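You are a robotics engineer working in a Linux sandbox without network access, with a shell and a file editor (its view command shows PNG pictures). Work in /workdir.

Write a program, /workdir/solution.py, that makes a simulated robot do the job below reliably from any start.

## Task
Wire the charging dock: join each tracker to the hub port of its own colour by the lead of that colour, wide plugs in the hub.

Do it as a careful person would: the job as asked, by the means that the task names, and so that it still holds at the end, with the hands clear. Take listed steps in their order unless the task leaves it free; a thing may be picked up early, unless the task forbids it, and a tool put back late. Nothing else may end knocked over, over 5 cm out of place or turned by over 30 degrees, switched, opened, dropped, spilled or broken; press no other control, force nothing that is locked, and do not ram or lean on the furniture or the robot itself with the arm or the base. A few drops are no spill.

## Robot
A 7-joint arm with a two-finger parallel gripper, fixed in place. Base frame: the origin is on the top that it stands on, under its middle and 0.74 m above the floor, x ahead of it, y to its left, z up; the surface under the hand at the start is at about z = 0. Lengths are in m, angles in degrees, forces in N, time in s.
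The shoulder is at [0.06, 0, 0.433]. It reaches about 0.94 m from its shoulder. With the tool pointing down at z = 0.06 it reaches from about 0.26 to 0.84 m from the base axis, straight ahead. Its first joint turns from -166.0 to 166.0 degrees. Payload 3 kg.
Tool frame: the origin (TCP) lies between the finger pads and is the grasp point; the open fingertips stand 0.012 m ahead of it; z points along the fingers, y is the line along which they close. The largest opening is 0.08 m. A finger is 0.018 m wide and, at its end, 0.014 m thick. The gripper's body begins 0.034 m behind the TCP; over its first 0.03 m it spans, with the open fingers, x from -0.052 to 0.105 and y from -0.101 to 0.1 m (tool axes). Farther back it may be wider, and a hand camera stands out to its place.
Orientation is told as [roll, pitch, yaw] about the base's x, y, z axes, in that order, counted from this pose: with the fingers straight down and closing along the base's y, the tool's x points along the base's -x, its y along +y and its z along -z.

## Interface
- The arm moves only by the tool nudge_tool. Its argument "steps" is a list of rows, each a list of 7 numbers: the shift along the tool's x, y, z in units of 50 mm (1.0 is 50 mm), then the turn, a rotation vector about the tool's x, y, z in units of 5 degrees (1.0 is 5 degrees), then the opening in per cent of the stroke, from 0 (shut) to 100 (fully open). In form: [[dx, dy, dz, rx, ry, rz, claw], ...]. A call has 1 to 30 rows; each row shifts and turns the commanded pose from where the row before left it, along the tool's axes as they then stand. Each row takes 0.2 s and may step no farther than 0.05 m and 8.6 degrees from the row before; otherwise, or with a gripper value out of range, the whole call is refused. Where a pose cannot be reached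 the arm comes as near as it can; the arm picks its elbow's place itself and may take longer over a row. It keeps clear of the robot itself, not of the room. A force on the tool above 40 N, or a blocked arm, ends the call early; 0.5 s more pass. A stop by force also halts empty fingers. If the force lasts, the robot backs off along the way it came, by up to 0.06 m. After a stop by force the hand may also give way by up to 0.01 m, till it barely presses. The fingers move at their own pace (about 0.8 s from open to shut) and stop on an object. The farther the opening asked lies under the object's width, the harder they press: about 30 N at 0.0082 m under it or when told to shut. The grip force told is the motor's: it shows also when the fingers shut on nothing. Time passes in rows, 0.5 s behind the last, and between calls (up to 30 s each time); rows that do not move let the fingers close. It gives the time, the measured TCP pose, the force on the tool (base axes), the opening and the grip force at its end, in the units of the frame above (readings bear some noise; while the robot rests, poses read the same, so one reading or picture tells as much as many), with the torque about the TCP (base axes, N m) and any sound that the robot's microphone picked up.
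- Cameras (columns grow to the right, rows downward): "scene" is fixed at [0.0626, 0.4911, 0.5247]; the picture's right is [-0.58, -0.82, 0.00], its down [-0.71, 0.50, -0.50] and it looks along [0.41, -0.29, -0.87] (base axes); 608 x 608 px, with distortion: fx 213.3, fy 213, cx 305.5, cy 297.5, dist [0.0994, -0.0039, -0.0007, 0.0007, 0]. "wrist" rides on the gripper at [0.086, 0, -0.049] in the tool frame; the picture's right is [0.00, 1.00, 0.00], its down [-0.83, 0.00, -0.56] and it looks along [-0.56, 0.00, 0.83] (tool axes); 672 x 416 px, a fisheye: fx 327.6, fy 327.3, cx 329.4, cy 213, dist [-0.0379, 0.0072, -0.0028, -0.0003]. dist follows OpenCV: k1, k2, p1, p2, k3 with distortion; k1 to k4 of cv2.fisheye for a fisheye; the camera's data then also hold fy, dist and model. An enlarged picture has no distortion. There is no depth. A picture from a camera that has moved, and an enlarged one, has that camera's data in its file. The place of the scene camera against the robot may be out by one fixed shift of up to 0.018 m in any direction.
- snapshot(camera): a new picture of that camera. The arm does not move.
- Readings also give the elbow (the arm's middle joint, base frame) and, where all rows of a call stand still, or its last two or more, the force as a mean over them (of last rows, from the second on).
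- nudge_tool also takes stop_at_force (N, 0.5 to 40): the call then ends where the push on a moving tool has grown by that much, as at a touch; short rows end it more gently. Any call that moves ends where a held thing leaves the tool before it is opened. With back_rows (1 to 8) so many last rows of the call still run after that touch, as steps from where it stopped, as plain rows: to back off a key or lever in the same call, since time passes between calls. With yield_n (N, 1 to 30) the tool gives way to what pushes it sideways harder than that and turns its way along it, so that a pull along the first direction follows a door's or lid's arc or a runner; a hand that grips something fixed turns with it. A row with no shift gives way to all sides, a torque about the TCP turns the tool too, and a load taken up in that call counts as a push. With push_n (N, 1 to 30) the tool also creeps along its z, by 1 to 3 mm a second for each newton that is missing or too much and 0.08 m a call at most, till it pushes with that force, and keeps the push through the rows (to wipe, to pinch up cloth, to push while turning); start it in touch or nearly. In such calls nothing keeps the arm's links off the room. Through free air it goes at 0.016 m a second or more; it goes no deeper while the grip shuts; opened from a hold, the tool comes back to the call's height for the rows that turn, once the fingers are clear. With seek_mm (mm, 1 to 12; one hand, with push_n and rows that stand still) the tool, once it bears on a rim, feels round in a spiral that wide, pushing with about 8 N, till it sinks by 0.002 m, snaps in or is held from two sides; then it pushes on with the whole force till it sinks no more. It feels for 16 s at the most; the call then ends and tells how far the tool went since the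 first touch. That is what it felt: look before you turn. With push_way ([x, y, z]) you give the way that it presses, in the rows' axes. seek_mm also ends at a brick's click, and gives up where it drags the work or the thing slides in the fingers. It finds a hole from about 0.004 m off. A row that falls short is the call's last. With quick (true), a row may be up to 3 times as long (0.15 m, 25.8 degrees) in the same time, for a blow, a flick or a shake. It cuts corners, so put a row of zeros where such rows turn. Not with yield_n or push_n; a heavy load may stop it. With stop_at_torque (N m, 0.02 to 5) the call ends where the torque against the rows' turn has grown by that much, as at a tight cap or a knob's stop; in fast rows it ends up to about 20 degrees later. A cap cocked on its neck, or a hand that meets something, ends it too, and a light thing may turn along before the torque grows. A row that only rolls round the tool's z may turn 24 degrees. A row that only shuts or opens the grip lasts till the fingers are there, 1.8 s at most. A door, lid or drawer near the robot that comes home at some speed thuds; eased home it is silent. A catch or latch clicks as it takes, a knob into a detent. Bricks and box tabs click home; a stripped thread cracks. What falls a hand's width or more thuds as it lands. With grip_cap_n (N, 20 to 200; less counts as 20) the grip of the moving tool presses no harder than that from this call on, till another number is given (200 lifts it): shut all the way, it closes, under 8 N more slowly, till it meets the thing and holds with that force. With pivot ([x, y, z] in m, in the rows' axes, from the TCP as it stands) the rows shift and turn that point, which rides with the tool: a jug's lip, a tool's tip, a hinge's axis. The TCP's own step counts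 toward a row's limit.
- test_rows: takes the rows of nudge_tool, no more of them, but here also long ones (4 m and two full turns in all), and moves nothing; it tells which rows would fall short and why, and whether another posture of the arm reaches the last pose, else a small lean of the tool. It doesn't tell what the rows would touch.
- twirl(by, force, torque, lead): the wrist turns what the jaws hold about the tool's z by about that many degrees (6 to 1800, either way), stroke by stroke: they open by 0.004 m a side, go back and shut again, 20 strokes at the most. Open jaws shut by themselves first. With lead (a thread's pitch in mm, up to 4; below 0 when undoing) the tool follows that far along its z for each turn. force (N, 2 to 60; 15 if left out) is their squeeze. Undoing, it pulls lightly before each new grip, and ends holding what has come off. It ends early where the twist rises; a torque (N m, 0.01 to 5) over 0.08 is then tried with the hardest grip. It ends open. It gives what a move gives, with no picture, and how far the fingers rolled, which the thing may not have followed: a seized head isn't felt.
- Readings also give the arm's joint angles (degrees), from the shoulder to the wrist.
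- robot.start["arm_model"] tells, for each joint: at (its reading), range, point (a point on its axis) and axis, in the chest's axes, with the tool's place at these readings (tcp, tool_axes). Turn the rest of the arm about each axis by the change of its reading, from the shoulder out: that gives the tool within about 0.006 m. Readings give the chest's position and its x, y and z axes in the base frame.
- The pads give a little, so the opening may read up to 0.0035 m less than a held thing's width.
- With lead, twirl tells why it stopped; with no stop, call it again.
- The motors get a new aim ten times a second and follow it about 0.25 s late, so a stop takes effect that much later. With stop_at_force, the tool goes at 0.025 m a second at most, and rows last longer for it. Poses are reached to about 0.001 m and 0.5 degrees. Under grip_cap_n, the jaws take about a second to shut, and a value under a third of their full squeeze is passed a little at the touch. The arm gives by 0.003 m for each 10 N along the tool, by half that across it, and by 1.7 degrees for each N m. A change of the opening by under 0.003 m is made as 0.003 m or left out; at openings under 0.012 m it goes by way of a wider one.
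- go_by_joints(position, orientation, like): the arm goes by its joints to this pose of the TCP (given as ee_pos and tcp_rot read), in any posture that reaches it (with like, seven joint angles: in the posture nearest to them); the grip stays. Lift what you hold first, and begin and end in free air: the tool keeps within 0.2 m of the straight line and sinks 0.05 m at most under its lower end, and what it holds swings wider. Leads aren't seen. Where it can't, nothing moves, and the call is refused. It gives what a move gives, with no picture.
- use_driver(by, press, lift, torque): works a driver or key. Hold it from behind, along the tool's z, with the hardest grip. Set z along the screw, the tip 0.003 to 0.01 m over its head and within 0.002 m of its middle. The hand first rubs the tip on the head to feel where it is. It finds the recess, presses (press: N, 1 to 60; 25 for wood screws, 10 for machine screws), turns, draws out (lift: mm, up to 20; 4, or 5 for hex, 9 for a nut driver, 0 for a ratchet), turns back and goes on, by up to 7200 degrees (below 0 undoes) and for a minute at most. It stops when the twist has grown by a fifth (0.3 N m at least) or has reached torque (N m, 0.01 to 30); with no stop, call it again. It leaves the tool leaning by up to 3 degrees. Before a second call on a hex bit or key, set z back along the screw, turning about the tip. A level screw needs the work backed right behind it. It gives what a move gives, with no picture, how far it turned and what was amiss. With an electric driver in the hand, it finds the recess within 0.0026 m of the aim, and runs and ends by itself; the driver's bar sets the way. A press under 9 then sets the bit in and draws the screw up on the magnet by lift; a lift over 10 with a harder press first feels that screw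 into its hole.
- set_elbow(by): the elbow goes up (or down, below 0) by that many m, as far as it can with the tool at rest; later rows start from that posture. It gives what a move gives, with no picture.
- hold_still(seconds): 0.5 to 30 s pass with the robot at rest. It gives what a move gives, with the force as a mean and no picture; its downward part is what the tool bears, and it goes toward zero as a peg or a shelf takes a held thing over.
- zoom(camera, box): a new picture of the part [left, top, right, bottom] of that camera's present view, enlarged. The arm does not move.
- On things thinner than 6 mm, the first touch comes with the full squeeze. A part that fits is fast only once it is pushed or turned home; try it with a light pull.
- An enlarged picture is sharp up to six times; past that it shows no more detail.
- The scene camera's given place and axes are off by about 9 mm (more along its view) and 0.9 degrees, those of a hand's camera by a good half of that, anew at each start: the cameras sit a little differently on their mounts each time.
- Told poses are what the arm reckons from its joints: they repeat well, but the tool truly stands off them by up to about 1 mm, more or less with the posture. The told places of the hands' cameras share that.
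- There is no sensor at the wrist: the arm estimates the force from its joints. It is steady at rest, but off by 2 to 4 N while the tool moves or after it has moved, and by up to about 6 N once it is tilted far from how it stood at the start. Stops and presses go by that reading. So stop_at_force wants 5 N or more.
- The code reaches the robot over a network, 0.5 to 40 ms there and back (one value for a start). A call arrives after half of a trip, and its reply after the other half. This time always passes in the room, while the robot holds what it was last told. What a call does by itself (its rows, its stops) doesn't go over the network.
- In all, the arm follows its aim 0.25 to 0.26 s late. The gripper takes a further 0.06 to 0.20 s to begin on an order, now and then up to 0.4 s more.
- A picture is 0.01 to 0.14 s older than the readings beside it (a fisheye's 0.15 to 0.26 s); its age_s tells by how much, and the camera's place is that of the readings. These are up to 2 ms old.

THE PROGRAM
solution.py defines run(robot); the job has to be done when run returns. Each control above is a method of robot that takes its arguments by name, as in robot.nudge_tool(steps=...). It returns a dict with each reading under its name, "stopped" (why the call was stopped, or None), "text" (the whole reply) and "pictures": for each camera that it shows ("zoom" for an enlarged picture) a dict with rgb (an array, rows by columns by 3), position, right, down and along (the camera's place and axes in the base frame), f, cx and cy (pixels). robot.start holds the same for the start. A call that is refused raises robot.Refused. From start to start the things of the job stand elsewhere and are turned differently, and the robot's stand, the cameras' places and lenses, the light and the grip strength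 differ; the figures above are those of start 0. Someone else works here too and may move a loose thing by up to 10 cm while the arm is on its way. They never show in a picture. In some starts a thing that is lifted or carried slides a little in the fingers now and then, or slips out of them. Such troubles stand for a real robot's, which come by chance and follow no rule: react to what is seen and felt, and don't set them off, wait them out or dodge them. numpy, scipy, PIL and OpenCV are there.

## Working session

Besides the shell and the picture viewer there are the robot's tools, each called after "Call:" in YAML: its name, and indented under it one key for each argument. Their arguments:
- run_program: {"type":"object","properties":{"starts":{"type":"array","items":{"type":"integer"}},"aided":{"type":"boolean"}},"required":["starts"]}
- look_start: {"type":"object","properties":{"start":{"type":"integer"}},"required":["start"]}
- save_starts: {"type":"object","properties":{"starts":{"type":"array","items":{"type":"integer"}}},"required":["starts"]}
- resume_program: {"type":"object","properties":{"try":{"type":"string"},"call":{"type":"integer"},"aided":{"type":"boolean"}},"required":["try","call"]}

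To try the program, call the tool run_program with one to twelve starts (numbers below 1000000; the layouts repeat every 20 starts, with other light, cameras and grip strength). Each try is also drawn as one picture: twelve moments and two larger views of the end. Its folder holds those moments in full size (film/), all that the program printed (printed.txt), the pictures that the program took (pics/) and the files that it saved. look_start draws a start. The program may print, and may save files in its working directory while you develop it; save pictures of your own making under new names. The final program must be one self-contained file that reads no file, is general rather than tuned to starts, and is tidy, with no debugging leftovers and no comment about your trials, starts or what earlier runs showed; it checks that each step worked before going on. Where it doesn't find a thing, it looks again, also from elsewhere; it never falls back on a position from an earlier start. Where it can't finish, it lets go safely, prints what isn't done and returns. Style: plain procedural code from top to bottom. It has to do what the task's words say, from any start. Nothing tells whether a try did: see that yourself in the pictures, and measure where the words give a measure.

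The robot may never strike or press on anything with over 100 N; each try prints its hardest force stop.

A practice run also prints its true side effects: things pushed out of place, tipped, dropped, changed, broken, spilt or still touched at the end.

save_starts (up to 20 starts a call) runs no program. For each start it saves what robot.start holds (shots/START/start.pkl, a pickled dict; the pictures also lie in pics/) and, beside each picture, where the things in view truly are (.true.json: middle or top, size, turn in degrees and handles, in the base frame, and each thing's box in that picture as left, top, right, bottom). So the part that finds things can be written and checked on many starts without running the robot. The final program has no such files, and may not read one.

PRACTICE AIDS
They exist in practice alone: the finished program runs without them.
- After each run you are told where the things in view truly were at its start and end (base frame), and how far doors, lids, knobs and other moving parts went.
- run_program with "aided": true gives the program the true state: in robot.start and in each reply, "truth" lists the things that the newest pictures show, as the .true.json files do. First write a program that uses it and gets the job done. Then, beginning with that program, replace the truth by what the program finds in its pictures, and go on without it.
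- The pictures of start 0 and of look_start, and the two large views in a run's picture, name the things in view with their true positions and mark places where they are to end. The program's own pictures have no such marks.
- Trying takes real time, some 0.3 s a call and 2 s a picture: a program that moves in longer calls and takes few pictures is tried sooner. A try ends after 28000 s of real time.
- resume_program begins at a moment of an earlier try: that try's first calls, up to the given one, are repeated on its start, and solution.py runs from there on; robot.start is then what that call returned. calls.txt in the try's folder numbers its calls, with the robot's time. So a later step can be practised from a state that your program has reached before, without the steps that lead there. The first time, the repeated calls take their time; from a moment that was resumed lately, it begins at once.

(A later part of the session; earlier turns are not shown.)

```bash
cd /workdir; cat src/g_run.py
```

```text
# ---------------------------------------------------------------- handling plugs

def let_go(arm, least=0.012):
    """Open just enough, draw back from the plug's shoulder, and lift the fingers straight up."""
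    move(arm, leg(opening=max(arm["width"] + 0.004, least)))
    back = arm["aim"] - 0.002 * unit(arm["aim_axes"][:, 0] * (1, 1, 0))
    fly(arm, leg(back), leg(back + 0.014 * UP, step=0.007), leg(above(back), step=0.025))


def come_down(arm, tip, axes, opening=None):
    """Lower the fingertips to a place, feeling the way over the last part. Gives the height by which they fell short."""
    place = tcp_of(tip, axes)
    hover = above(place, CARRY_Z if beyond_the_dock(tip, axes) else max(0.057, place[2] + 0.025))
    if not fly(arm, *rise(arm), leg(above(place), axes, opening, step=0.035), leg(hover, step=0.02)):
        return np.inf
    move(arm, leg(place, step=0.005), stop_at_force=7)
    miss = arm["pos"] - place
    return miss[2] if np.linalg.norm(miss[:2]) < 0.003 else np.inf


def holds_as_meant(arm, bench, plug, hold):
    """Whether the fingers' width is that of the part that they were to close on, with nothing caught beside it."""
    widths = [BODY[kind][0] for kind in missing(bench, plug["colour"])]
    spans = {"body": [(width - 0.0018, width + 0.0004) for width in widths], "collar": [(0.0035, 0.0062)],
             "any": [(0.0004, width + 0.0004) for width in widths], "cord": [(0.0004, 0.003)]}
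    return any(least < arm["width"] < most for least, most in spans[hold])


def take(arm, bench, plug, grip):
    """Close the fingers on a plug and draw it clear. False, with the hand up again, where they hold nothing or too much."""
    left = come_down(arm, grip["tip"] + grip["run-in"], grip["axes"], grip["opening"])
    sweeps = np.linalg.norm(grip["run-in"]) > 0.005
    if left < (0.002 if sweeps else 0.0045) * (1 if bench["tries"][port_of(plug)] < 4 else 3):
        if grip["run-in"].any():
            move(arm, leg(tcp_of(grip["tip"], grip["axes"]) + UP * max(left, 0), grip["axes"], step=0.005), stop_at_force=10)
        move(arm, leg(opening=0))
        grip["tip"] = arm["pos"] + FINGERTIP * arm["axes"][:, 2]
        if grip["hold"] in ("body", "any") and abs(arm["width"] - 0.0084) < 0.0006:
            plug["on edge"], grip["hold"] = True, "any"
        if holds_as_meant(arm, bench, plug, grip["hold"]):
            if move(arm, *[leg(arm["aim"] + shift, step=0.005) for shift in grip["way out"]], stop_at_force=10):
                return True
        print("take failed", round(left * 1000, 1), arm["width"])  #dbg
        move(arm, leg(opening=grip["opening"]))
    else: print("take failed", round(left * 1000, 1))  #dbg
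    fly(arm, leg(arm["aim"] + 0.014 * UP, step=0.007), leg(above(arm["aim"]), step=0.02))
    return False


def roll_over(arm, grip):
    """Tip a plug off its edge: the shut fingertips press on one of its upper corners and draw that aside."""
    if come_down(arm, grip["tip"], grip["axes"], 0.0) < 0.016:
        aside = np.sign(grip["roll"]) * np.cross(heading(grip["yaw"]), UP)
        move(arm, leg(arm["aim"] + 0.018 * aside, step=0.0012), push_n=6, push_way=(arm["aim_axes"].T @ -UP).tolist())
        arm["aim"] = arm["pos"]
    fly(arm, leg(arm["aim"] + 0.014 * UP, step=0.005), leg(above(arm["aim"]), opening=0.022, step=0.02))


def crowding(bench, colour, places):
    """How much the other leads and plugs would be in the way of a plug of that colour at each of these places."""
    crowd = cv2.blur(np.max([layer * (0.4 if name == colour else 1) for name, layer in bench["map"].items()], 0), (46, 56))
    return [30 * sample(crowd, (np.array([[x, y + 0.005]]) - MAP_CORNER) / MAP_CELL)[0]
            + sum(covering(bench, name, (x, y)) for name in COLOURS if len(seats(bench, name)) == 2)
            + sum(3 * np.exp(-(np.linalg.norm(other["pose"][:2] - (x, y)) / 0.035) ** 2) for other in bench["plugs"])
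            for x, y in places]


def free_spots(arm, bench, plug, grip):
    """Poses (x, y, yaw) for laying a plug down, the best first: clear of other leads, and where its own cord lets it lie.

    The plug stays on its side of its mate, as each crossing of the two twists the cord."""
    colour, side = plug["colour"], bench["curl"] * (1 if plug["kind"] == "wide" else -1)
    ends = seats(bench, colour) + [other["pose"][0] for other in bench["plugs"] if other["colour"] == colour]
    end = ends[0] if ends else plug["pose"][0] - 0.06 * side
    if side * (plug["pose"][0] - end) < -0.03:
        side = -side
    used = max(grip["cord"], 0.03)
    chance = np.random.default_rng(bench["tries"][port_of(plug)])
    places = [(x, y) for x in np.arange(-0.26, 0.24, 0.015) for y in (0.06, 0.08, 0.10, 0.12, 0.145, 0.17) if -0.13 < side * (x - end) < 0.22]
    spots = []
    for (x, y), price in zip(places, crowding(bench, colour, places)):
        gap = side * (x - end)
        price += 0.6 * chance.random() + 6 * np.linalg.norm(plug["pose"][:2] - (x, y)) + 3 * abs(x - bench["ports"][port_of(plug)]) \
            + 3 * np.exp(-(gap / 0.04) ** 2) + np.interp(gap, (-0.13, 0.05), (5, 0))
        splay = np.arctan2(x - end - 0.06 * side, 0.13)
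        for turn in np.arange(-3, 4) * 0.3:
            behind = np.array([x, y, 0]) + (COLLAR_END - used) * heading(WAY_YAW + turn)
            spare = slack(bench, colour, behind, used)
            if behind[1] < 0.24 and spare > 0:
                spots.append((price + abs(turn - splay) + 0.5 * abs(turn) + 25 * max(0.08 - spare, 0), x, y, WAY_YAW + turn))
    return [spot[1:] for spot in sorted(spots)]


def cord_root(bench, plug):
    """The place on the bench under the point where the cord leaves this plug's seated mate."""
    return np.array([bench["ports"][mate_of(port_of(plug))], CORD_ROOT_Y, 0.0])


def straight_spots(arm, bench, plug):
    """Poses (x, y, yaw) for laying a plug down with its cord running straight from its seated mate, the best first."""
    lines = [(TAUT - 0.01 - short, yaw) for short in (0, 0.03, 0.06, 0.09) for yaw in np.radians(np.r_[16:41:4, 140:165:4])]
    places = [(cord_root(bench, plug) + length * heading(yaw))[:2] for length, yaw in lines]
    spots = [(price - 30 * length + 2 * abs(x - arm["pos"][0]), x, y, yaw)
             for (x, y), (length, yaw), price in zip(places, lines, crowding(bench, plug["colour"], places))
             if -0.27 < x < 0.23 and 0.12 < y < 0.2]
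    return [spot[1:] for spot in sorted(spots)]


def draw_taut(arm, bench, plug, tip, axes):
    """Draw the cord of the held plug straight, past the place at tip where it is to lie. Gives a place that the cord allows."""
    way = heading(plug["pose"][3])
    taut = above(tcp_of(tip, axes) + cord_root(bench, plug) + TAUT * way - plug["pose"][:3])
    fly(arm, *rise(arm), leg(taut - 0.1 * way, axes, step=0.03))
    move(arm, leg(taut, step=0.004), stop_at_force=5)
    print("taut", round((taut - arm["pos"]) @ way * 1000), arm["reply"]["stopped"], arm["reply"]["force"])  #dbg
    return tip - way * max(0.0, (tcp_of(tip, axes) - arm["pos"]) @ way + 0.01)


def put_down(arm, bench, plug, grip):
    """Lay the held plug on a free part of the bench. One that dangles by its cord is turned only once it is there.

    A kink in the cord can keep a plug rolled over, so for such a plug the cord is drawn straight first."""
    height = max(grip["tip"][2] - plug["pose"][2] + LYING_Z, 0)
    askew = plug["pose"][3] - grip["yaw"]
    if grip["hold"] == "cord":
        reach = spin(-grip["yaw"] * UP) @ (plug["pose"][:3] - grip["tip"])
    else:
        askew = np.pi * round(askew / np.pi)
        reach = -grip["place"] * heading(askew)
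    kinked = mate_of(port_of(plug)) in bench["seated"] and grip["hold"] != "cord" and (plug["on edge"] or bench["tries"][port_of(plug)] > 3)
    straight = straight_spots(arm, bench, plug) if kinked else []
    tip, axes = above(arm["aim"] + FINGERTIP * arm["aim_axes"][:, 2], height), arm["aim_axes"]
    refused = set()
    for x, y, yaw in straight + free_spots(arm, bench, plug, grip):
        to = above(np.array([x, y, 0]) - spin((yaw - askew) * UP) @ reach, height)
        to_axes = tool_axes(heading(yaw - askew), grip["tilt"], grip["roll"] * (grip["hold"] != "body"))
        if yaw in refused or not hand_clear(arm, bench, to, to_axes, 0.022):
            continue
        if in_reach(arm, (above(arm["aim"]), arm["aim_axes"]), (above(to), to_axes), (tcp_of(to, to_axes), to_axes)):
            plug = dict(plug, pose=np.array([x, y, LYING_Z, yaw, 0]))
            tip, axes = draw_taut(arm, bench, plug, to, to_axes) if (x, y, yaw) in straight else to, to_axes
            break
        refused.add(yaw)
    print("put down", (plug["pose"][:2] * 1000).round(), round((np.degrees(plug["pose"][3]) + 270) % 360 - 180))  #dbg
    if grip["hold"] == "cord":
        fly(arm, *rise(arm), leg(above(tip), step=0.02))
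    come_down(arm, tip, axes)
    let_go(arm, 0.012 if grip["hold"] == "cord" else 0.022)
    bench["plugs"].append(plug)
    bench["moved"] = port_of(plug)


def carry(arm, bench, to, axes):
    """Lift the held plug and bring the hand to a pose. Past seated leads it goes nose first, so that they slide off its cord."""
    start = above(arm["aim"])
    slanted = spin(UP * np.sign(to[0] - start[0])) @ axes
    by_way_of = [(start + 0.25 * (to - start), slanted), (to, slanted)]
    if len(bench["seated"]) < 2 or abs(to[0] - start[0]) < 0.08 \
            or not in_reach(arm, (start, arm["aim_axes"]), *by_way_of, (to, axes)):
        by_way_of = []
    return fly(arm, leg(start, step=0.02), *[leg(*pose, step=0.03) for pose in by_way_of], leg(to, axes, step=0.03), leg())


def see_in_hand(arm, bench, plug, expected, doubted):
    """The kind and pose of the held plug, which should be near the expected pose. None where no picture shows it.

    It is taken to lie level, unless that is doubted or the picture plainly tells otherwise."""
    view = look(arm, 200, (330, 290))
    white = plug["colour"] == "white"
    evidence = lead_evidence(view, 0.085)["light" if white else plug["colour"]]
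    plainly = 0 if doubted else 0.15 if white else 0.07
    fits = []
    for kind in missing(bench, plug["colour"]):
        if arm["width"] < 0.009 or abs(arm["width"] - BODY[kind][0]) < 0.002:
            outline = plug_outline(*BODY[kind], 0.0004 * (arm["width"] > 0.009))
            gaps = (0.002, 0.001, 0.0005, 0.0003)
            score, level = fit_plug(view, evidence, outline, expected, level_play(0.0015, 0.005, 0.05), gaps, 0.002, white)
            free_score, free = fit_plug(view, evidence, outline, level, np.diag([0.001, 0.004, 0.004, 0.04, 0.15]), gaps, 0.004, white)
            print("in hand", kind, round(score, 2), ((level - expected) * 1000).round(1), round(free_score, 2), ((free - expected) * 1000).round(1))  #dbg
            fits.append((free_score, kind, free) if free_score > score + plainly else (score, kind, level))
    score, kind, pose = max(fits, key=lambda fit: fit[0], default=(0, None, None))
    return (kind, pose) if score > 0.6 else None


def line_up(arm, bench, port, pose):
    """The tool's place and axes with the held plug home in the port, and the plug's middle from the TCP then.

    The nose is set a little high, as it dips under the push, or as nearly so as the hand has room for. None where it has none."""
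    for pitch in (0.04, 0, *np.clip(pose[4], (-0.05, -0.1), (0.07, 0.1))):
        turn = plug_frames(np.r_[0, 0, 0, WAY_YAW, pitch]).T @ plug_frames(pose)
        offset, axes = turn @ (pose[:3] - arm["pos"]), turn @ arm["axes"]
        home = np.array([bench["ports"][port], SEATED_Y, PORT_Z - pitch * SEATED_Y]) - offset
        if hand_clear(arm, bench, home + FINGERTIP * axes[:, 2], axes, arm["width"]):
            return home, axes, offset
    return None


def collar_grip(arm, bench, pose):
    """The grip on the collar of a plug that sits in its port at this pose, with the fingers as upright as there is room for."""
    way = heading(pose[3])
    tip = pose[:3] + COLLAR_HOLD * way - 0.008 * UP
    tilt = next((tilt for tilt in (5, 11, 17) if hand_clear(arm, bench, tip + 0.008 * WAY, tool_axes(WAY, tilt - 3), 0.005)), 23)
    return {"hold": "collar", "place": COLLAR_HOLD, "tilt": tilt, "roll": 0, "yaw": pose[3], "axes": tool_axes(way, tilt),
            "opening": 0.015, "tip": tip, "run-in": -0.002 * way, "cord": 0.0, "way out": []}


def press(arm, travel=0.017):
    """Press the held plug into its port, hard, and ease off again. Tells whether it snapped home.

    The hand is led a little down and nose up, against the way in which the arm gives."""
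    onward = leg(arm["aim"] + travel * (WAY - 0.12 * UP), spin(3 * travel * NOSE_UP) @ arm["aim_axes"], step=0.003)
    still_pushing = move(arm, onward, stop_at_force=34)
    snapped = "snap" in arm["heard"]
    print("press", snapped, still_pushing, arm["width"], arm["reply"]["force"])  #dbg
    if still_pushing:
        move(arm, leg(arm["pos"], arm["axes"]))
    return snapped


def push_home(arm, bench, plug, hold, home):
    """From just before the port, feel the plug in; home is where the TCP would then be. Where it doesn't snap, press on its shoulder.

    A plug that swivels in the fingers may sit in a stiff port's mouth unfelt, so one that didn't sink is pressed along its line.
    Tells whether the plug went in, and whether it was heard to snap."""
    farthest, axes = TIP[plug["kind"]] - SEATED_Y - 0.002, arm["aim_axes"]
    move(arm, leg(rows=3), push_n=25, seek_mm=3.5, push_way=(axes.T @ WAY).tolist())
    arm["aim"], arm["aim_axes"] = arm["pos"], arm["axes"]
    short = arm["pos"][1] - home[1]
    print("seek", arm["heard"], round(short * 1000, 1), arm["reply"].get("the tool went since the first touch"))  #dbg
    if "snap" in arm["heard"]:
        return True, True
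    if short > farthest - 0.0005:
        move(arm, leg(home - short * WAY, axes, step=0.001))
        if press(arm, short + (0.004 if hold == "body" else 0.012)):
            return True, True
        short = arm["pos"][1] - home[1] + 0.0005
    if not -0.005 < short < farthest:
        return False, False
    if hold == "body":
        grip = collar_grip(arm, bench, home_pose(bench, port_of(plug)) + (0, farthest, 0, 0, 0))
        move(arm, leg(opening=arm["width"] + 0.004))
        move(arm, leg(tcp_of(grip["tip"], grip["axes"]), grip["axes"], step=0.007), leg(rows=2), leg(opening=0))
    return True, holds_as_meant(arm, bench, plug, "collar") and press(arm)


def plug_in(arm, bench, plug, grip):
    """Carry the held plug to its port, push it home, let go and look. False, still holding it, where it didn't go in."""
    axes = carry_axes(grip)
    home = tcp_of(seated_tip(bench, plug, grip), axes)
    if not carry(arm, bench, above(home - 0.04 * WAY), axes):
        return False
    offset = home_pose(bench, port_of(plug))[:3] - home
    for doubted in (False, True, False):
        seen = holds_as_meant(arm, bench, plug, grip["hold"]) and see_in_hand(arm, bench, plug, np.r_[arm["pos"] + offset, WAY_YAW, 0], doubted)
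        if not seen:
            plug["on edge"] = grip["hold"] == "collar"
            return False
        plug["kind"], pose = seen
        lined_up = line_up(arm, bench, port_of(plug), pose)
        if not lined_up:
            return False
        home, axes, offset = lined_up
        before = home - WAY * (TIP[plug["kind"]] - SEATED_Y + 0.0025)
        if fly(arm, leg(before - 0.006 * WAY + 0.02 * UP, axes, step=0.02), leg(before - 0.004 * WAY, step=0.008), leg(before)):
            went_in, snapped = push_home(arm, bench, plug, grip["hold"], home)
            if went_in:
                let_go(arm)
                bench["limits"][port_of(plug)] = 0.0
                confirm_seat(arm, bench, port_of(plug), snapped)
                return True
        fly(arm, leg(before - 0.004 * WAY, axes, step=0.006), leg(above(home - 0.04 * WAY), step=0.02), leg())
    return False


def deliver(arm, bench, plug, grip):
    """Bring the held plug into its port if it is held for that, else to a better place on the bench."""
    bench["plugs"] = [other for other in bench["plugs"] if port_of(other) != port_of(plug)]
    if grip["hold"] in ("body", "collar") and plug_in(arm, bench, plug, grip):
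        return
    if arm["width"] > 0.0004:
        put_down(arm, bench, plug, grip)
    else:
        let_go(arm)


def handle(arm, bench, port, plug):
    """One try at a loose plug. One that doesn't show, or shows badly and was missed last time, is sought along its cord."""
    bench["tries"][port] += 1
    bench["moved"] = None
    doubtful = plug is None or (plug["score"] < 0.6 and len(bench["missed"][port]) % 2)
    seen = guess_plug(arm, bench, port) if doubtful else inspect(arm, bench, plug)
    if seen:
        plug, view, evidence = seen
        print("=====", plug["colour"], plug["kind"], round(plug["score"], 2), (plug["pose"][:2] * 1000).round(1), round((np.degrees(plug["pose"][3]) + 270) % 360 - 180), plug["on edge"], round(plug["wideness"], 2))  #dbg
        grip = plan_grip(arm, bench, plug, view, evidence)
        if grip and grip["hold"] == "tipping":
            roll_over(arm, grip)
            bench["missed"][port].append(grip)
            bench["moved"] = port
        elif grip and take(arm, bench, plug, grip):
            bench["missed"][port] = []
            deliver(arm, bench, plug, grip)
        else:
            bench["missed"][port].append(grip)


def reseat(arm, bench, port):
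    """One try at a plug that isn't known to be home: press it in, or on every third try draw it out and plug it in anew.

    Where the fingers missed it, it may droop from its port; then it is taken lower down and laid on the bench."""
    pose = look_at_seat(arm, bench, port)
    bench["reseated"][port] += 1
    if port not in bench["proud"]:
        return
    print("=====", *port, "proud")  #dbg
    bench["seated"].remove(port)
    droop = 0.008 * (len(bench["missed"][port]) % 3)
    plug = {"colour": port[0], "kind": port[1], "pose": pose - (0, 0, droop, 0, 0), "score": 1.0, "on edge": False, "wideness": 0.0}
    grip = collar_grip(arm, bench, plug["pose"])
    snapped = False
    if take(arm, bench, plug, grip):
        bench["missed"][port] = []
        straight = above(np.array([bench["ports"][port], arm["aim"][1]]), arm["aim"][2])
        move(arm, leg(straight, tool_axes(WAY, grip["tilt"]), step=0.003))
        if droop or bench["reseated"][port] % 3 == 0:
            bench["proud"].remove(port)
            fly(arm, leg(arm["aim"] - 0.02 * WAY, step=0.005))
            deliver(arm, bench, plug, dict(grip, hold="any") if droop else grip)
            return
        snapped = press(arm)
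        let_go(arm)
    else:
        bench["missed"][port].append(grip)
    confirm_seat(arm, bench, port, snapped)


def find_ports(arm):
    """The ports' places, measured anew where the first pictures of the dock don't agree."""
    for afresh in (False, True, True):
        hub = search_hub(arm, afresh)
        ports = hub and measure_dock(arm, hub)
        if ports:
            return ports
    return None


def first_look(arm, ports):
    """What is known of the bench after one look over it. Curl tells on which side of the narrow plugs the wide ones lie."""
    bench = {"ports": ports, "seated": set(), "proud": set(), "limits": {}, "plugs": [], "tries": dict.fromkeys(ports, 0),
             "reseated": dict.fromkeys(ports, 0), "missed": {port: [] for port in ports}, "moved": None,
             "map": {colour: np.zeros(MAP_SHAPE, np.float32) for colour in COLOURS}}
    survey(arm, bench)
    places = {port_of(plug): plug["pose"][0] for plug in bench["plugs"]}
    gaps = [x - places.get(mate_of(port), x) for port, x in places.items() if port[1] == "wide"]
    return dict(bench, curl=1 if sum(gaps) >= 0 else -1)


def run(robot):
    arm = {"robot": robot, "mount": np.zeros(7), "opening": 0.08, "origin": np.zeros(3), "frame": np.eye(3), "popped": False}
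    note(arm, robot.start)
    ports = find_ports(arm)
    if ports is None:
        print("Not done: the dock's ports were not found, so no lead is plugged in.")
        return
    print(ports)  #dbg
    arm["opening"] = 0.022
    bench = first_look(arm, ports)
    surveys, checked = 0, False
    for _ in range(MOST_STEPS):
        proud = [port for port in sorted(bench["proud"]) if bench["reseated"][port] < MOST_RESEATS]
        lost = [port for port in lost_ports(bench) if bench["tries"][port] < MOST_TRIES]
        plug = next_plug(bench)
        if arm["popped"] or not (plug or proud or checked):
            check_seats(arm, bench)
            checked = True
        elif lost and surveys < (1 if plug else 2):
            survey(arm, bench, closely=surveys > 0)
            surveys += 1
        elif proud or plug or lost:
            seated = len(bench["seated"])
            if proud:
                reseat(arm, bench, proud[0])
            else:
                handle(arm, bench, port_of(plug) if plug else min(lost, key=bench["tries"].get), plug)
            checked = False
            if len(bench["seated"]) != seated or not bench["plugs"]:
                surveys = 0
        else:
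            break
        if arm["reply"]["t"] > LIMIT: break  #dbg
    fly(arm, *rise(arm), leg(np.array([0.0, 0.15, 0.18]), tool_axes(WAY, 30)))
    look(arm)  #dbg
    left = [f"{kind} {colour}" for colour, kind in ports if (colour, kind) not in bench["seated"] - bench["proud"]]
    print("Not done: these plugs are not in their ports: " + ", ".join(left) if left else "All five leads are plugged in.")
LIMIT = 700  #dbg
```

```bash
cd /workdir; cat src/e_bench.py src/f_grip.py
```

```text
# ---------------------------------------------------------------- keeping track of the bench

def missing(bench, colour):
    return [kind for kind in TIP if (colour, kind) not in bench["seated"]]


def seats(bench, colour):
    return [bench["ports"][colour, kind] for kind in TIP if (colour, kind) in bench["seated"]]


def port_of(plug):
    return plug["colour"], plug["kind"]


def mate_of(port):
    return port[0], "wide" if port[1] == "narrow" else "narrow"


def lost_ports(bench):
    return [port for port in bench["ports"] if port not in bench["seated"] and port not in map(port_of, bench["plugs"])]


@functools.lru_cache(maxsize=None)
def map_points():
    columns, rows = np.meshgrid(np.arange(MAP_SHAPE[1]), np.arange(MAP_SHAPE[0]))
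    return np.stack([MAP_CORNER[0] + columns * MAP_CELL, MAP_CORNER[1] + rows * MAP_CELL, 0 * rows + 0.003], -1)


def plainly_seen(view, evidence, point, margin):
    """Whether a place on the bench lies in the picture with that much room round it, and not behind the hand."""
    pixels = project(view, point + margin * box_corners((-1, 1), (0, 1), (0,)))
    ahead = project(view, point + margin * WAY)
    return in_picture(view, np.vstack([pixels, ahead])).all() and sample(evidence["clear"], pixels).min() > 0.5


def update_plugs(bench, view, evidence, colour):
    """Merge what a picture shows of a colour's loose plugs with what was known of them."""
    kinds = missing(bench, colour)
    fresh = [plug for plug in find_plugs(view, evidence, colour, seats(bench, colour))
             if plainly_seen(view, evidence, plug["pose"][:3], 0.012) and abs(plug["pose"][0]) < 0.40 and plug["pose"][1] < 0.29]
    older = [plug for plug in bench["plugs"] if plug["colour"] == colour and not plainly_seen(view, evidence, plug["pose"][:3], 0.02)]
    for plug in older:
        plug["score"] = min(plug["score"], 0.7)
    kept = []
    for plug in sorted(fresh + older, key=lambda p: -p["score"]):
        if len(kept) < len(kinds) and all(np.linalg.norm(plug["pose"][:2] - other["pose"][:2]) > 0.011 for other in kept):
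            kept.append(plug)
    kept.sort(key=lambda p: -p["wideness"])
    if len(kept) == 1 and kept[0]["wideness"] < 0:
        kinds = kinds[-1:]
    for plug, kind in zip(kept, kinds):
        plug["kind"] = kind
    bench["plugs"] = [plug for plug in bench["plugs"] if plug["colour"] != colour] + kept


def look_down(arm, bench, x, y, height, size):
    """Take a picture from straight above a place and enter the leads and plugs in it: (view, evidence)."""
    camera_to(arm, np.array([x, y, height]), WAY, np.clip(np.degrees(np.arctan2(y + 0.01, height)), 22, 32))
    view = look(arm, size, (330, 170))
    evidence = bench_evidence(view)
    pixels = project(view, map_points())
    seen = in_picture(view, pixels) & (sample(evidence["clear"], pixels) > 0.9)
    for colour in COLOURS:
        bench["map"][colour][seen] = sample(evidence["cords"][colour], pixels[seen]) > 0.55
        if missing(bench, colour):
            update_plugs(bench, view, evidence, colour)
    return view, evidence


def along_the_dock(arm, bench, count):
    """Places spread along the row of ports, the nearer end first."""
    places = np.linspace(min(bench["ports"].values()) + 0.03, max(bench["ports"].values()), count)
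    return places if arm["pos"][0] < places.mean() else places[::-1]


def survey(arm, bench, closely=False):
    """Look over the whole bench in front of the dock."""
    bench["plugs"] = []
    if not closely:
        for x in along_the_dock(arm, bench, 3):
            look_down(arm, bench, x, 0.14, 0.27, 330)
    else:
        for y in (0.06, 0.17):
            for x in along_the_dock(arm, bench, 4):
                look_down(arm, bench, 1.15 * x, y, 0.21, 320)
    print("survey", [(p["colour"][0] + p["kind"][0], round(p["score"], 2), *(p["pose"][:2] * 1000).round().astype(int).tolist(), round((np.degrees(p["pose"][3]) + 270) % 360 - 180)) for p in bench["plugs"]])  #dbg


def inspect(arm, bench, plug):
    """Look at a plug from right above: (plug, view, evidence), or None where it isn't there any more."""
    for _ in range(3):
        place = plug["pose"][:3]
        x, y, _ = place - 0.025 * heading(plug["pose"][3])
        view, evidence = look_down(arm, bench, x, np.clip(y, 0.075, 0.19), 0.21, 330)
        near = [other for other in bench["plugs"]
                if other["colour"] == plug["colour"] and plainly_seen(view, evidence, other["pose"][:3], 0.012)]
        if not near:
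            return None
        plug = min(near, key=lambda other: np.linalg.norm(other["pose"][:3] - place) + 0.03 * (other["kind"] != plug["kind"]))
        if np.linalg.norm(plug["pose"][:3] - place) < 0.025:
            break
    return plug, view, evidence


def guess_plug(arm, bench, port):
    """Follow the cord of a plug that doesn't show from its other end, and take the plug to lie where the cord is lost to view.

    Gives (plug, view, evidence), or None where the other end isn't known either."""
    ends = [plug["pose"] for plug in bench["plugs"] if port_of(plug) == mate_of(port)]
    if mate_of(port) in bench["seated"]:
        ends = [home_pose(bench, mate_of(port))]
    if not ends:
        return None
    end = ends[0]
    middle = np.mean(np.r_[map_points()[bench["map"][port[0]] > 0, 0], end[0]])
    view, evidence = look_down(arm, bench, np.clip(middle, end[0] - 0.1, end[0] + 0.1), 0.12, 0.27, 400)
    places, directions, _ = follow_cord(view, evidence, port[0], end, lying, CORD_LENGTH)
    pose = np.r_[places[-1, :2] - COLLAR_END * heading(directions[-1])[:2], LYING_Z, directions[-1], 0]
    return {"colour": port[0], "kind": port[1], "pose": pose, "score": 0.0, "on edge": False, "wideness": 0.0,
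            "hidden cord": min(CORD_LENGTH - CORD_STEP * len(places), 0.08)}, view, evidence


def home_pose(bench, port):
    return np.array([bench["ports"][port], SEATED_Y, PORT_Z, WAY_YAW, 0])


def judge_seat(view, evidence, bench, port):
    """Enter whether a picture from above shows this plug in its port, and whether it stands proud or askew. Gives its pose."""
    home, fits = home_pose(bench, port), []
    for turn in (0, -0.2, 0.2):
        score, pose = fit_plug(view, evidence[port[0]], plug_outline(*BODY[port[1]]), home + (-SEATED_Y * turn, 0, 0, turn, 0),
                               level_play(0.0007, 0.003, 0.04), (0.0012, 0.0006))
        fits.append((score - abs(turn) / 2, pose))
    score, pose = max(fits, key=lambda fit: fit[0])
    askew = pose[3] - WAY_YAW
    print("seat", *port, round(score, 2), ((pose - home) * 1000).round(1))  #dbg
    bench["seated"].discard(port)
    bench["proud"].discard(port)
    if score > 0.45 and abs(pose[0] + pose[1] * askew - home[0]) < 0.003 and pose[1] < TIP[port[1]] + 0.001:
        bench["seated"].add(port)
        bench["plugs"] = [plug for plug in bench["plugs"] if port_of(plug) != port]
        if pose[1] > bench["limits"][port] or abs(askew) > 0.12 + 0.06 * bench["reseated"][port]:
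            bench["proud"].add(port)
    return pose


def look_at_seat(arm, bench, port):
    return judge_seat(*look_down(arm, bench, bench["ports"][port], 0.06, 0.21, 380), bench, port)


def confirm_seat(arm, bench, port, snapped):
    """Look at a plug that was just pushed, and note how far out it may show from now on. It isn't home before it has snapped."""
    bench["seated"].add(port)
    if snapped:
        bench["limits"][port] = SEATED_Y + 0.003
    pose = look_at_seat(arm, bench, port)
    if port not in bench["proud"]:
        bench["limits"][port] = np.clip(pose[1], SEATED_Y - 0.0008, SEATED_Y + 0.0005) + 0.0025


def check_seats(arm, bench):
    """Look at every plug that should be seated, and once more from right above at those that don't seem to be."""
    ports, places = sorted(bench["seated"]), along_the_dock(arm, bench, 3)
    for x in places:
        near = [port for port in ports if places[np.abs(places - bench["ports"][port]).argmin()] == x]
        if near:
            view, evidence = look_down(arm, bench, x, 0.035, 0.22, 380)
            for port in near:
                judge_seat(view, evidence, bench, port)
    for port in ports:
        if port not in bench["seated"] - bench["proud"]:
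            look_at_seat(arm, bench, port)
    arm["popped"] = False


# ---------------------------------------------------------------- choosing the next plug

def covering(bench, colour, place):
    """How much the lead of that colour, once plugged in, would be in the way of taking a plug at this place."""
    a, b = bench["ports"][colour, "wide"], bench["ports"][colour, "narrow"]
    share = np.linspace(0, 1, 60)
    bow = np.c_[a + (b - a) * np.interp(share, (0, 0.14, 0.4, 0.6, 0.86, 1), (0, 0.02, 0.35, 0.65, 0.98, 1)),
                np.interp(share, (0, 0.4, 0.5, 0.6, 1), (0, 0.14, 0.155, 0.14, 0))]
    x, y = place[:2]
    beneath = np.exp(-(min(abs(x - a), abs(x - b)) / 0.035) ** 2) * np.interp(y, (0.05, 0.09), (1.5, 0))
    return np.exp(-(np.linalg.norm(bow - (x, y), axis=1).min() / 0.02) ** 2) + beneath


def first_end_price(bench, plug):
    """The trouble of beginning a lead with this plug: its mate should not come to lie under the port, nor far across it."""
    price = 3 * plug["on edge"]
    for mate in bench["plugs"]:
        if port_of(mate) == mate_of(port_of(plug)):
            port, side = bench["ports"][port_of(plug)], np.sign(mate["pose"][0] - plug["pose"][0])
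            gap, span = side * (mate["pose"][0] - port), side * (bench["ports"][port_of(mate)] - port)
            price += 2 * np.exp(-(gap / 0.045) ** 2) + (gap < 0) * (1.5 * (span > 0) - 6 * gap) + np.interp(gap, (-0.16, -0.11), (5, 0))
    near = np.linalg.norm(map_points()[::2, ::2] - plug["pose"][:3], axis=-1) < 0.018
    return price + sum(layer[::2, ::2][near].sum() for name, layer in bench["map"].items() if name != plug["colour"]) / 40


def next_plug(bench):
    """Lead by lead from the hub outward, since finished leads crowd the bench before the hub.

    A plug that was just moved comes first, and one that gives trouble waits."""
    left = [plug for plug in bench["plugs"] if bench["tries"][port_of(plug)] < MOST_TRIES]

    def rank(plug):
        middle = np.mean([other["pose"][0] for other in left if other["colour"] == plug["colour"]])
        tries = bench["tries"][port_of(plug)]
        return (port_of(plug) != bench["moved"], tries // 5 + (tries > 0 and plug["score"] < 0.5),
                -len(seats(bench, plug["colour"])), abs(middle), first_end_price(bench, plug))

    return min(left, key=rank, default=None)


# ---------------------------------------------------------------- choosing a grip

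def hand_points(tip, axes, opening):
    """With the fingertips' middle at tip: the lowest corners of the hand, its camera and its fingers, with a little to spare."""
    body = [(x * side, y, z) for x, z in ((0.007, -0.033), (0.021, -0.033), (0.0255, -0.047), (0.03, -0.06))
            for side in (-1, 1) for y in np.linspace(-0.104, 0.104, 27)]
    camera = [(x, y, z) for x, z in ((0.07, -0.056), (0.099, -0.038), (0.108, -0.055)) for y in (-0.024, 0, 0.024)]
    fingers = [(x, side * (opening / 2 + y), z) for x in (-0.01, 0, 0.01) for side in (-1, 1)
               for y, z in ((0, FINGERTIP), (0.007, FINGERTIP), (0.0155, FINGERTIP), (0.021, -0.012))]
    return np.array(body + camera + fingers) @ axes.T + tcp_of(tip, axes)


def hand_clear(arm, bench, tip, axes, opening):
    """Whether the fingertips can come straight down to this place past the dock, the seated plugs and the robot's plate."""
    points = hand_points(tip, axes, opening)
    x, y, z = points.T
    hit = (np.abs(x) < 0.305) & (((y < 0.001) & (z < HUB_TOP + 0.001)) | ((y < 0.007) & (z < 0.008)))
    for port in bench["seated"]:
        half = np.where(y < SEATED_Y - SHOULDER, BODY[port[1]][0] / 2, 0.004)
        hit |= (np.abs(x - bench["ports"][port]) < half + 0.0005) & (y < 0.038) & (z < PORT_Z + 0.006)
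    return not (hit | (points @ arm["frame"].T + arm["origin"] < PLATE_CORNER).all(1)).any()


def beyond_the_dock(tip, axes):
    """How far the hand reaches out low past the ends of the dock, where other things stand."""
    x, _, z = hand_points(tip, axes, 0.02).T
    return max(0.0, np.abs(x[z < 0.12]).max(initial=0) - 0.38)


def clutter_round(view, evidence, bench, plug, far_end, cord):
    """What lies and hangs round a plug and its cord: places on the bench with their weights, and places in the air.

    Far_end holds the places of its own lead's other end, where that is plugged in."""
    colour, frame = plug["colour"], plug_frames(plug["pose"])
    places = np.stack(np.meshgrid(plug["pose"][0] + np.arange(-80, 81) * 0.002, np.arange(135) * 0.002), -1)
    half = BODY[plug["kind"]][0] / 2 + 0.002
    weights, in_air = np.zeros(places.shape[:2]), np.zeros(places.shape[:2], bool)
    for name in COLOURS:
        layer = cord_layer(view, evidence, name, cord if name == colour else ())
        if name in (colour, "white"):
            hide(view, layer, box_corners((SHOULDER - 0.002 if name == colour else 0.011, 0.025), (-half, half), (-0.004, 0.004)) @ frame + plug["pose"][:3])
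        if name == colour:
            hide(view, layer, box_corners((-0.026, SHOULDER), (-0.0055, 0.0055), (-0.002, 0.002)) @ frame + plug["pose"][:3])
        low, high = (in_picture(view, pixels) & (sample(layer, pixels) > 0.55) for pixels in (project(view, level(places)) for level in (lying, hanging)))
        tied = len(seats(bench, name))
        if tied:
            in_air |= high & (places[..., 1] < 0.11)
            low &= (places[..., 1] > 0.075) | (tied == 1 and name != colour)
        weights = np.maximum(weights, low * (TIED if tied else LOOSE))
    for other in bench["plugs"]:
        if port_of(other) != port_of(plug):
            along, across = np.moveaxis((places - other["pose"][:2]) @ plug_frames(other["pose"])[:2, :2].T, -1, 0)
            weights[(np.abs(along - 0.003) < 0.019) & (np.abs(across) < BODY[other["kind"]][0] / 2)] = THICK
    known = [np.c_[np.full(40, bench["ports"][port]), np.linspace(0.005, 0.05, 40)] for port in bench["seated"]]
    return places[weights > 0], weights[weights > 0], np.vstack([places[in_air]] + known + 4 * [far_end[:, :2]])


def grip_options(plug, cord, directions, seen):
    """Ways to take a plug: by its body or collar for the port, or anywhere on it or its cord to move it on the bench.

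    With a run-in the fingers land that much nearer the tip and sweep back, pushing leads off the plug, which may slide along.
    A plug that stands on its edge may also be tipped over where it is."""
    middle, yaw = plug["pose"][:3], plug["pose"][3]
    width = BODY["on edge" if plug["on edge"] else plug["kind"]][0]
    holds = [("body", min(toe, 0.005 if run_in else 1) - 0.009 * np.cos(np.radians(tilt)), tilt, turn, run_in, price)
             for tilt, toe, price in ((14, 0.008, 0), (7, 0.008, 0.1), (14, 0.003, 0.3), (25, 0.009, 0.05), (35, 0.009, 0.3))
             for turn in range(-30, 31, 10) for run_in in (0, 0.014, 0.024, 0.034)]
    holds += [("collar", COLLAR_HOLD - abs(turn) / 8000, 7, turn, run_in, 0.5 + abs(turn) / 40)
              for turn in (-8, 0, 8) for run_in in (-0.002, 0.012, 0.024, 0.036, 0.048)]
    if plug["on edge"]:
        holds = []
    holds += [("any", place, tilt, turn + reverse, 0, 3 + reverse / 180 + abs(place) * 15 + tilt / 100)
              for place in (-0.024, -0.012, 0, 0.01, 0.02) for tilt in (7, 30) for turn in range(-45, 46, 15) for reverse in (0, 180)]
    options = []
    for hold, place, tilt, turn, run_in, price in holds if plug["score"] else ():
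        askew = np.radians(abs((turn + 90) % 180 - 90))
        foremost = place + run_in + 0.009 + width / 2 * np.sin(askew)
        opening = (width if foremost > SHOULDER - 0.002 else 0.006) / np.cos(askew) + 0.022 * np.tan(askew) + 0.0065
        options.append({"hold": hold, "place": place, "tilt": tilt, "yaw": yaw + np.radians(turn), "opening": opening,
                        "tip": middle + heading(yaw) * place, "run-in": heading(yaw) * run_in, "cord": 0.0,
                        "price": price + 4 * askew ** 2 + (0.2 + 8 * run_in if run_in > 0 else 0)})
    for index, tilt, turn in itertools.product(range(4, len(cord) - 2), (7, 20), (0, -0.4, 0.4)):
        if seen[index - 1:index + 2].all() and cord[index][1] < 0.232:
            options.append({"hold": "cord", "tilt": tilt, "yaw": directions[index] + np.pi + turn, "opening": 0.0125 + 0.015 * abs(turn),
                            "tip": cord[index], "run-in": np.zeros(3), "cord": index * CORD_STEP + plug.get("hidden cord", 0),
                            "price": 3.3 + 0.06 * index + abs(turn) + tilt / 100})
    for side, reverse in itertools.product((-1, 1), (0, 1)) if plug["on edge"] else ():
        options.append({"hold": "tipping", "place": 0.0, "tilt": 2, "side": side, "roll": 16 * side * (1 - 2 * reverse),
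                        "yaw": yaw + np.pi * reverse, "opening": 0.0, "tip": middle, "run-in": np.zeros(3), "cord": 0.0, "price": 1.0})
    return options


def finger_zones(places, grips, margin):
    """For each grip and place, where the fingers land: whether it is between them, under one, or swept by the run-in."""
    yaws, openings = (np.array([[grip[key]] for grip in grips]) for key in ("yaw", "opening"))
    tips, run_ins = (np.array([grip[key] for grip in grips]) for key in ("tip", "run-in"))
    dx, dy = np.moveaxis(places - (tips + run_ins)[:, None, :2], -1, 0)
    ahead = dx * np.cos(yaws) + dy * np.sin(yaws)
    out = np.abs(dy * np.cos(yaws) - dx * np.sin(yaws)) - openings / 2
    level_with = (ahead > -0.012) & (ahead < 0.009 + margin)
    swept = (out < 0.0155) & (ahead <= -0.012) & (ahead > -0.012 - np.linalg.norm(run_ins, axis=1, keepdims=True))
    return level_with & (out < margin), level_with & (out >= margin) & (out < 0.0155), swept


def by_price(grips, low, weights, in_air):
    """The grips in the order of their price, to which is added what their fingers would catch, tread on or sweep."""
    between, under, swept = finger_zones(low, grips, 0.001)
    prices = (between + under * np.where(weights == THICK, 1, 0.06 / weights) + 0.05 * swept) @ weights
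    between, under, swept = finger_zones(in_air, grips, 0.003)
    prices += TIED * between.sum(1) + (under + swept / 3) @ np.interp(in_air[:, 1], (0.07, 0.11), (0.18, 0.06))
    return sorted((dict(grip, price=grip["price"] + price) for grip, price in zip(grips, prices)), key=lambda grip: grip["price"])


def carry_axes(grip):
    """The tool's axes with the held plug level and pointing into the ports. The pads set a body square, but not a collar."""
    return tool_axes(WAY, grip["tilt"], grip["roll"] if grip["hold"] == "collar" else 0)


def seated_tip(bench, plug, grip):
    """Where the fingertips are with the plug home in its port."""
    return np.array([bench["ports"][port_of(plug)], SEATED_Y - grip["place"], PORT_Z - plug["pose"][2] + grip["tip"][2]])


def fitted_in(arm, bench, plug, option):
    """The option as a grip, with the least roll that lifts the hand's near end over the dock. None where there is no room."""
    if option["hold"] == "tipping":
        grip = dict(option, axes=tool_axes(heading(option["yaw"]), option["tilt"], option["roll"]))
        room = all(hand_clear(arm, bench, grip["tip"] + shift, grip["axes"], 0.0) for shift in box_corners((-0.018, 0.018), (-0.018, 0.018), (0.004,)))
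        return grip if room and not beyond_the_dock(grip["tip"], grip["axes"]) and grip["tip"][1] < 0.215 else None
    side = -np.sign(np.cos(option["yaw"]))
    thin = option["hold"] in ("cord", "collar") or option["opening"] < 0.014 or option["place"] < SHOULDER
    for roll in (0, 3) if thin else (0, 4, 8, 11):
        height = 0.009 * np.sin(np.radians(option["tilt"])) + (option["opening"] / 2 + 0.014) * np.sin(np.radians(roll))
        if roll and height > (0.003 if thin else 0.0075):
            break
        grip = dict(option, tip=above(option["tip"], height), roll=side * roll,
                    axes=tool_axes(heading(option["yaw"]), option["tilt"], side * roll))
        if all(hand_clear(arm, bench, grip["tip"] + share * grip["run-in"], grip["axes"], grip["opening"]) for share in (0, 1)):
            grip["price"] += 0.03 * roll + 15 * beyond_the_dock(grip["tip"], grip["axes"]) + 60 * max(grip["tip"][1] - 0.235, 0)
            if grip["hold"] in ("any", "cord"):
                return grip
            held = BODY[plug["kind"]][0] if grip["hold"] == "body" else 0.005
            seat = seated_tip(bench, plug, grip)
            grip["price"] += 0.3 * (not hand_clear(arm, bench, seat, tool_axes(WAY, grip["tilt"] - 5), held))
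            return grip if hand_clear(arm, bench, seat, carry_axes(grip), held) else None
    return None


def slack(bench, colour, place, used):
    """How much cord is to spare between a seated plug of that colour, if any, and a place that much cord from the other plug."""
    return min((CORD_LENGTH - 0.07 - used - np.hypot(place[0] - x, place[1] - 0.067) for x in seats(bench, colour)), default=1.0)


def way_out(arm, bench, plug, grip, clutter):
    """The shifts that draw a gripped plug out from under whatever lies or hangs over it ahead of the fingers.

    The fingers rise first, so as to pass over the cords behind them."""
    along, across = ((clutter - plug["pose"][:2]) @ plug_frames(plug["pose"])[:2, :2].T).T
    over = along[(np.abs(across) < 0.011) & (along > (grip["tip"] - plug["pose"][:3]) @ heading(plug["pose"][3])) & (along < 0.025)]
    if grip["hold"] == "cord":
        lift, back = 0.04 * UP, 0.06 * unit(lying(grip["tip"]) - plug["pose"][:3])
    elif len(over) > 2:
        lift, back = 0.012 * UP, -heading(plug["pose"][3]) * min(0.03 - over.min(), 0.06)
    else:
        return []
    for shift in (back, 0.7 * back - 0.015 * WAY, 0.5 * back, -0.025 * WAY):
        if slack(bench, plug["colour"], grip["tip"] + shift, grip["cord"]) > 0 \
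                and all(hand_clear(arm, bench, grip["tip"] + lift + share * shift, grip["axes"], 0.016) for share in (0.5, 1)):
            return [lift, lift + shift]
    return []


def likeness(grip, old):
    """What it adds to the price of a grip that the old one did no good."""
    if grip["hold"] != old["hold"]:
        return 0
    return 4 * (grip["side"] == old["side"]) if grip["hold"] == "tipping" else 1 + (grip["tilt"] == old["tilt"])


def plan_grip(arm, bench, plug, view, evidence):
    """The cheapest grip that the hand has room for and the arm can reach. Holds that missed cost more, and chance brings in others."""
    port, far_end = port_of(plug), np.zeros((0, 3))
    if mate_of(port) in bench["seated"]:
        places, _, seen = follow_cord(view, evidence, plug["colour"], home_pose(bench, mate_of(port)), hanging, 0.09)
        far_end = places[seen]
    cord = follow_cord(view, evidence, plug["colour"], plug["pose"], lying, 0.17, far_end)
    low, weights, in_air = clutter_round(view, evidence, bench, plug, far_end, cord[0])
    yaw = plug["pose"][3]  #dbg
    grips = [grip for grip in (fitted_in(arm, bench, plug, option) for option in grip_options(plug, *cord)) if grip]
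    for grip, chance in zip(grips, np.random.default_rng(bench["tries"][port]).random(len(grips))):
        grip["price"] += 0.3 * max(bench["tries"][port] - 2, 0) * chance
        grip["price"] += sum(likeness(grip, old) for old in bench["missed"][port] if old)
    refused = []
    for grip in by_price(grips, low, weights, in_air) if grips else ():
        if grip["price"] > 12 + bench["tries"][port] or any(angle_between(grip["axes"], axes) < 4 for axes in refused):
            continue
        pos = tcp_of(grip["tip"], grip["axes"])
        poses = [(above(pos), grip["axes"]), (pos, grip["axes"]), (above(pos), grip["axes"])]
        if grip["hold"] in ("body", "collar"):
            home = tcp_of(seated_tip(bench, plug, grip), carry_axes(grip))
            poses += [(above(home - 0.04 * WAY), carry_axes(grip)), (home, carry_axes(grip))]
        if in_reach(arm, *poses):
            grip["way out"] = way_out(arm, bench, plug, grip, np.vstack([low, in_air]))
            print("grip", grip["hold"], "at %d tilt %d turn %d roll %d open %d" % (-grip["cord"] * 1000 or grip["place"] * 1000, grip["tilt"], (np.degrees(grip["yaw"] - yaw) + 180) % 360 - 180, grip["roll"], grip["opening"] * 1000), "run-in %d" % (grip["run-in"] @ heading(yaw) * 1000), "out", (grip["way out"][-1][:2] * 1000).round() if grip["way out"] else "[0. 0.]", "price %.2f" % grip["price"], "refused", len(refused))  #dbg
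            return grip
        refused.append(grip["axes"])
    return None
```

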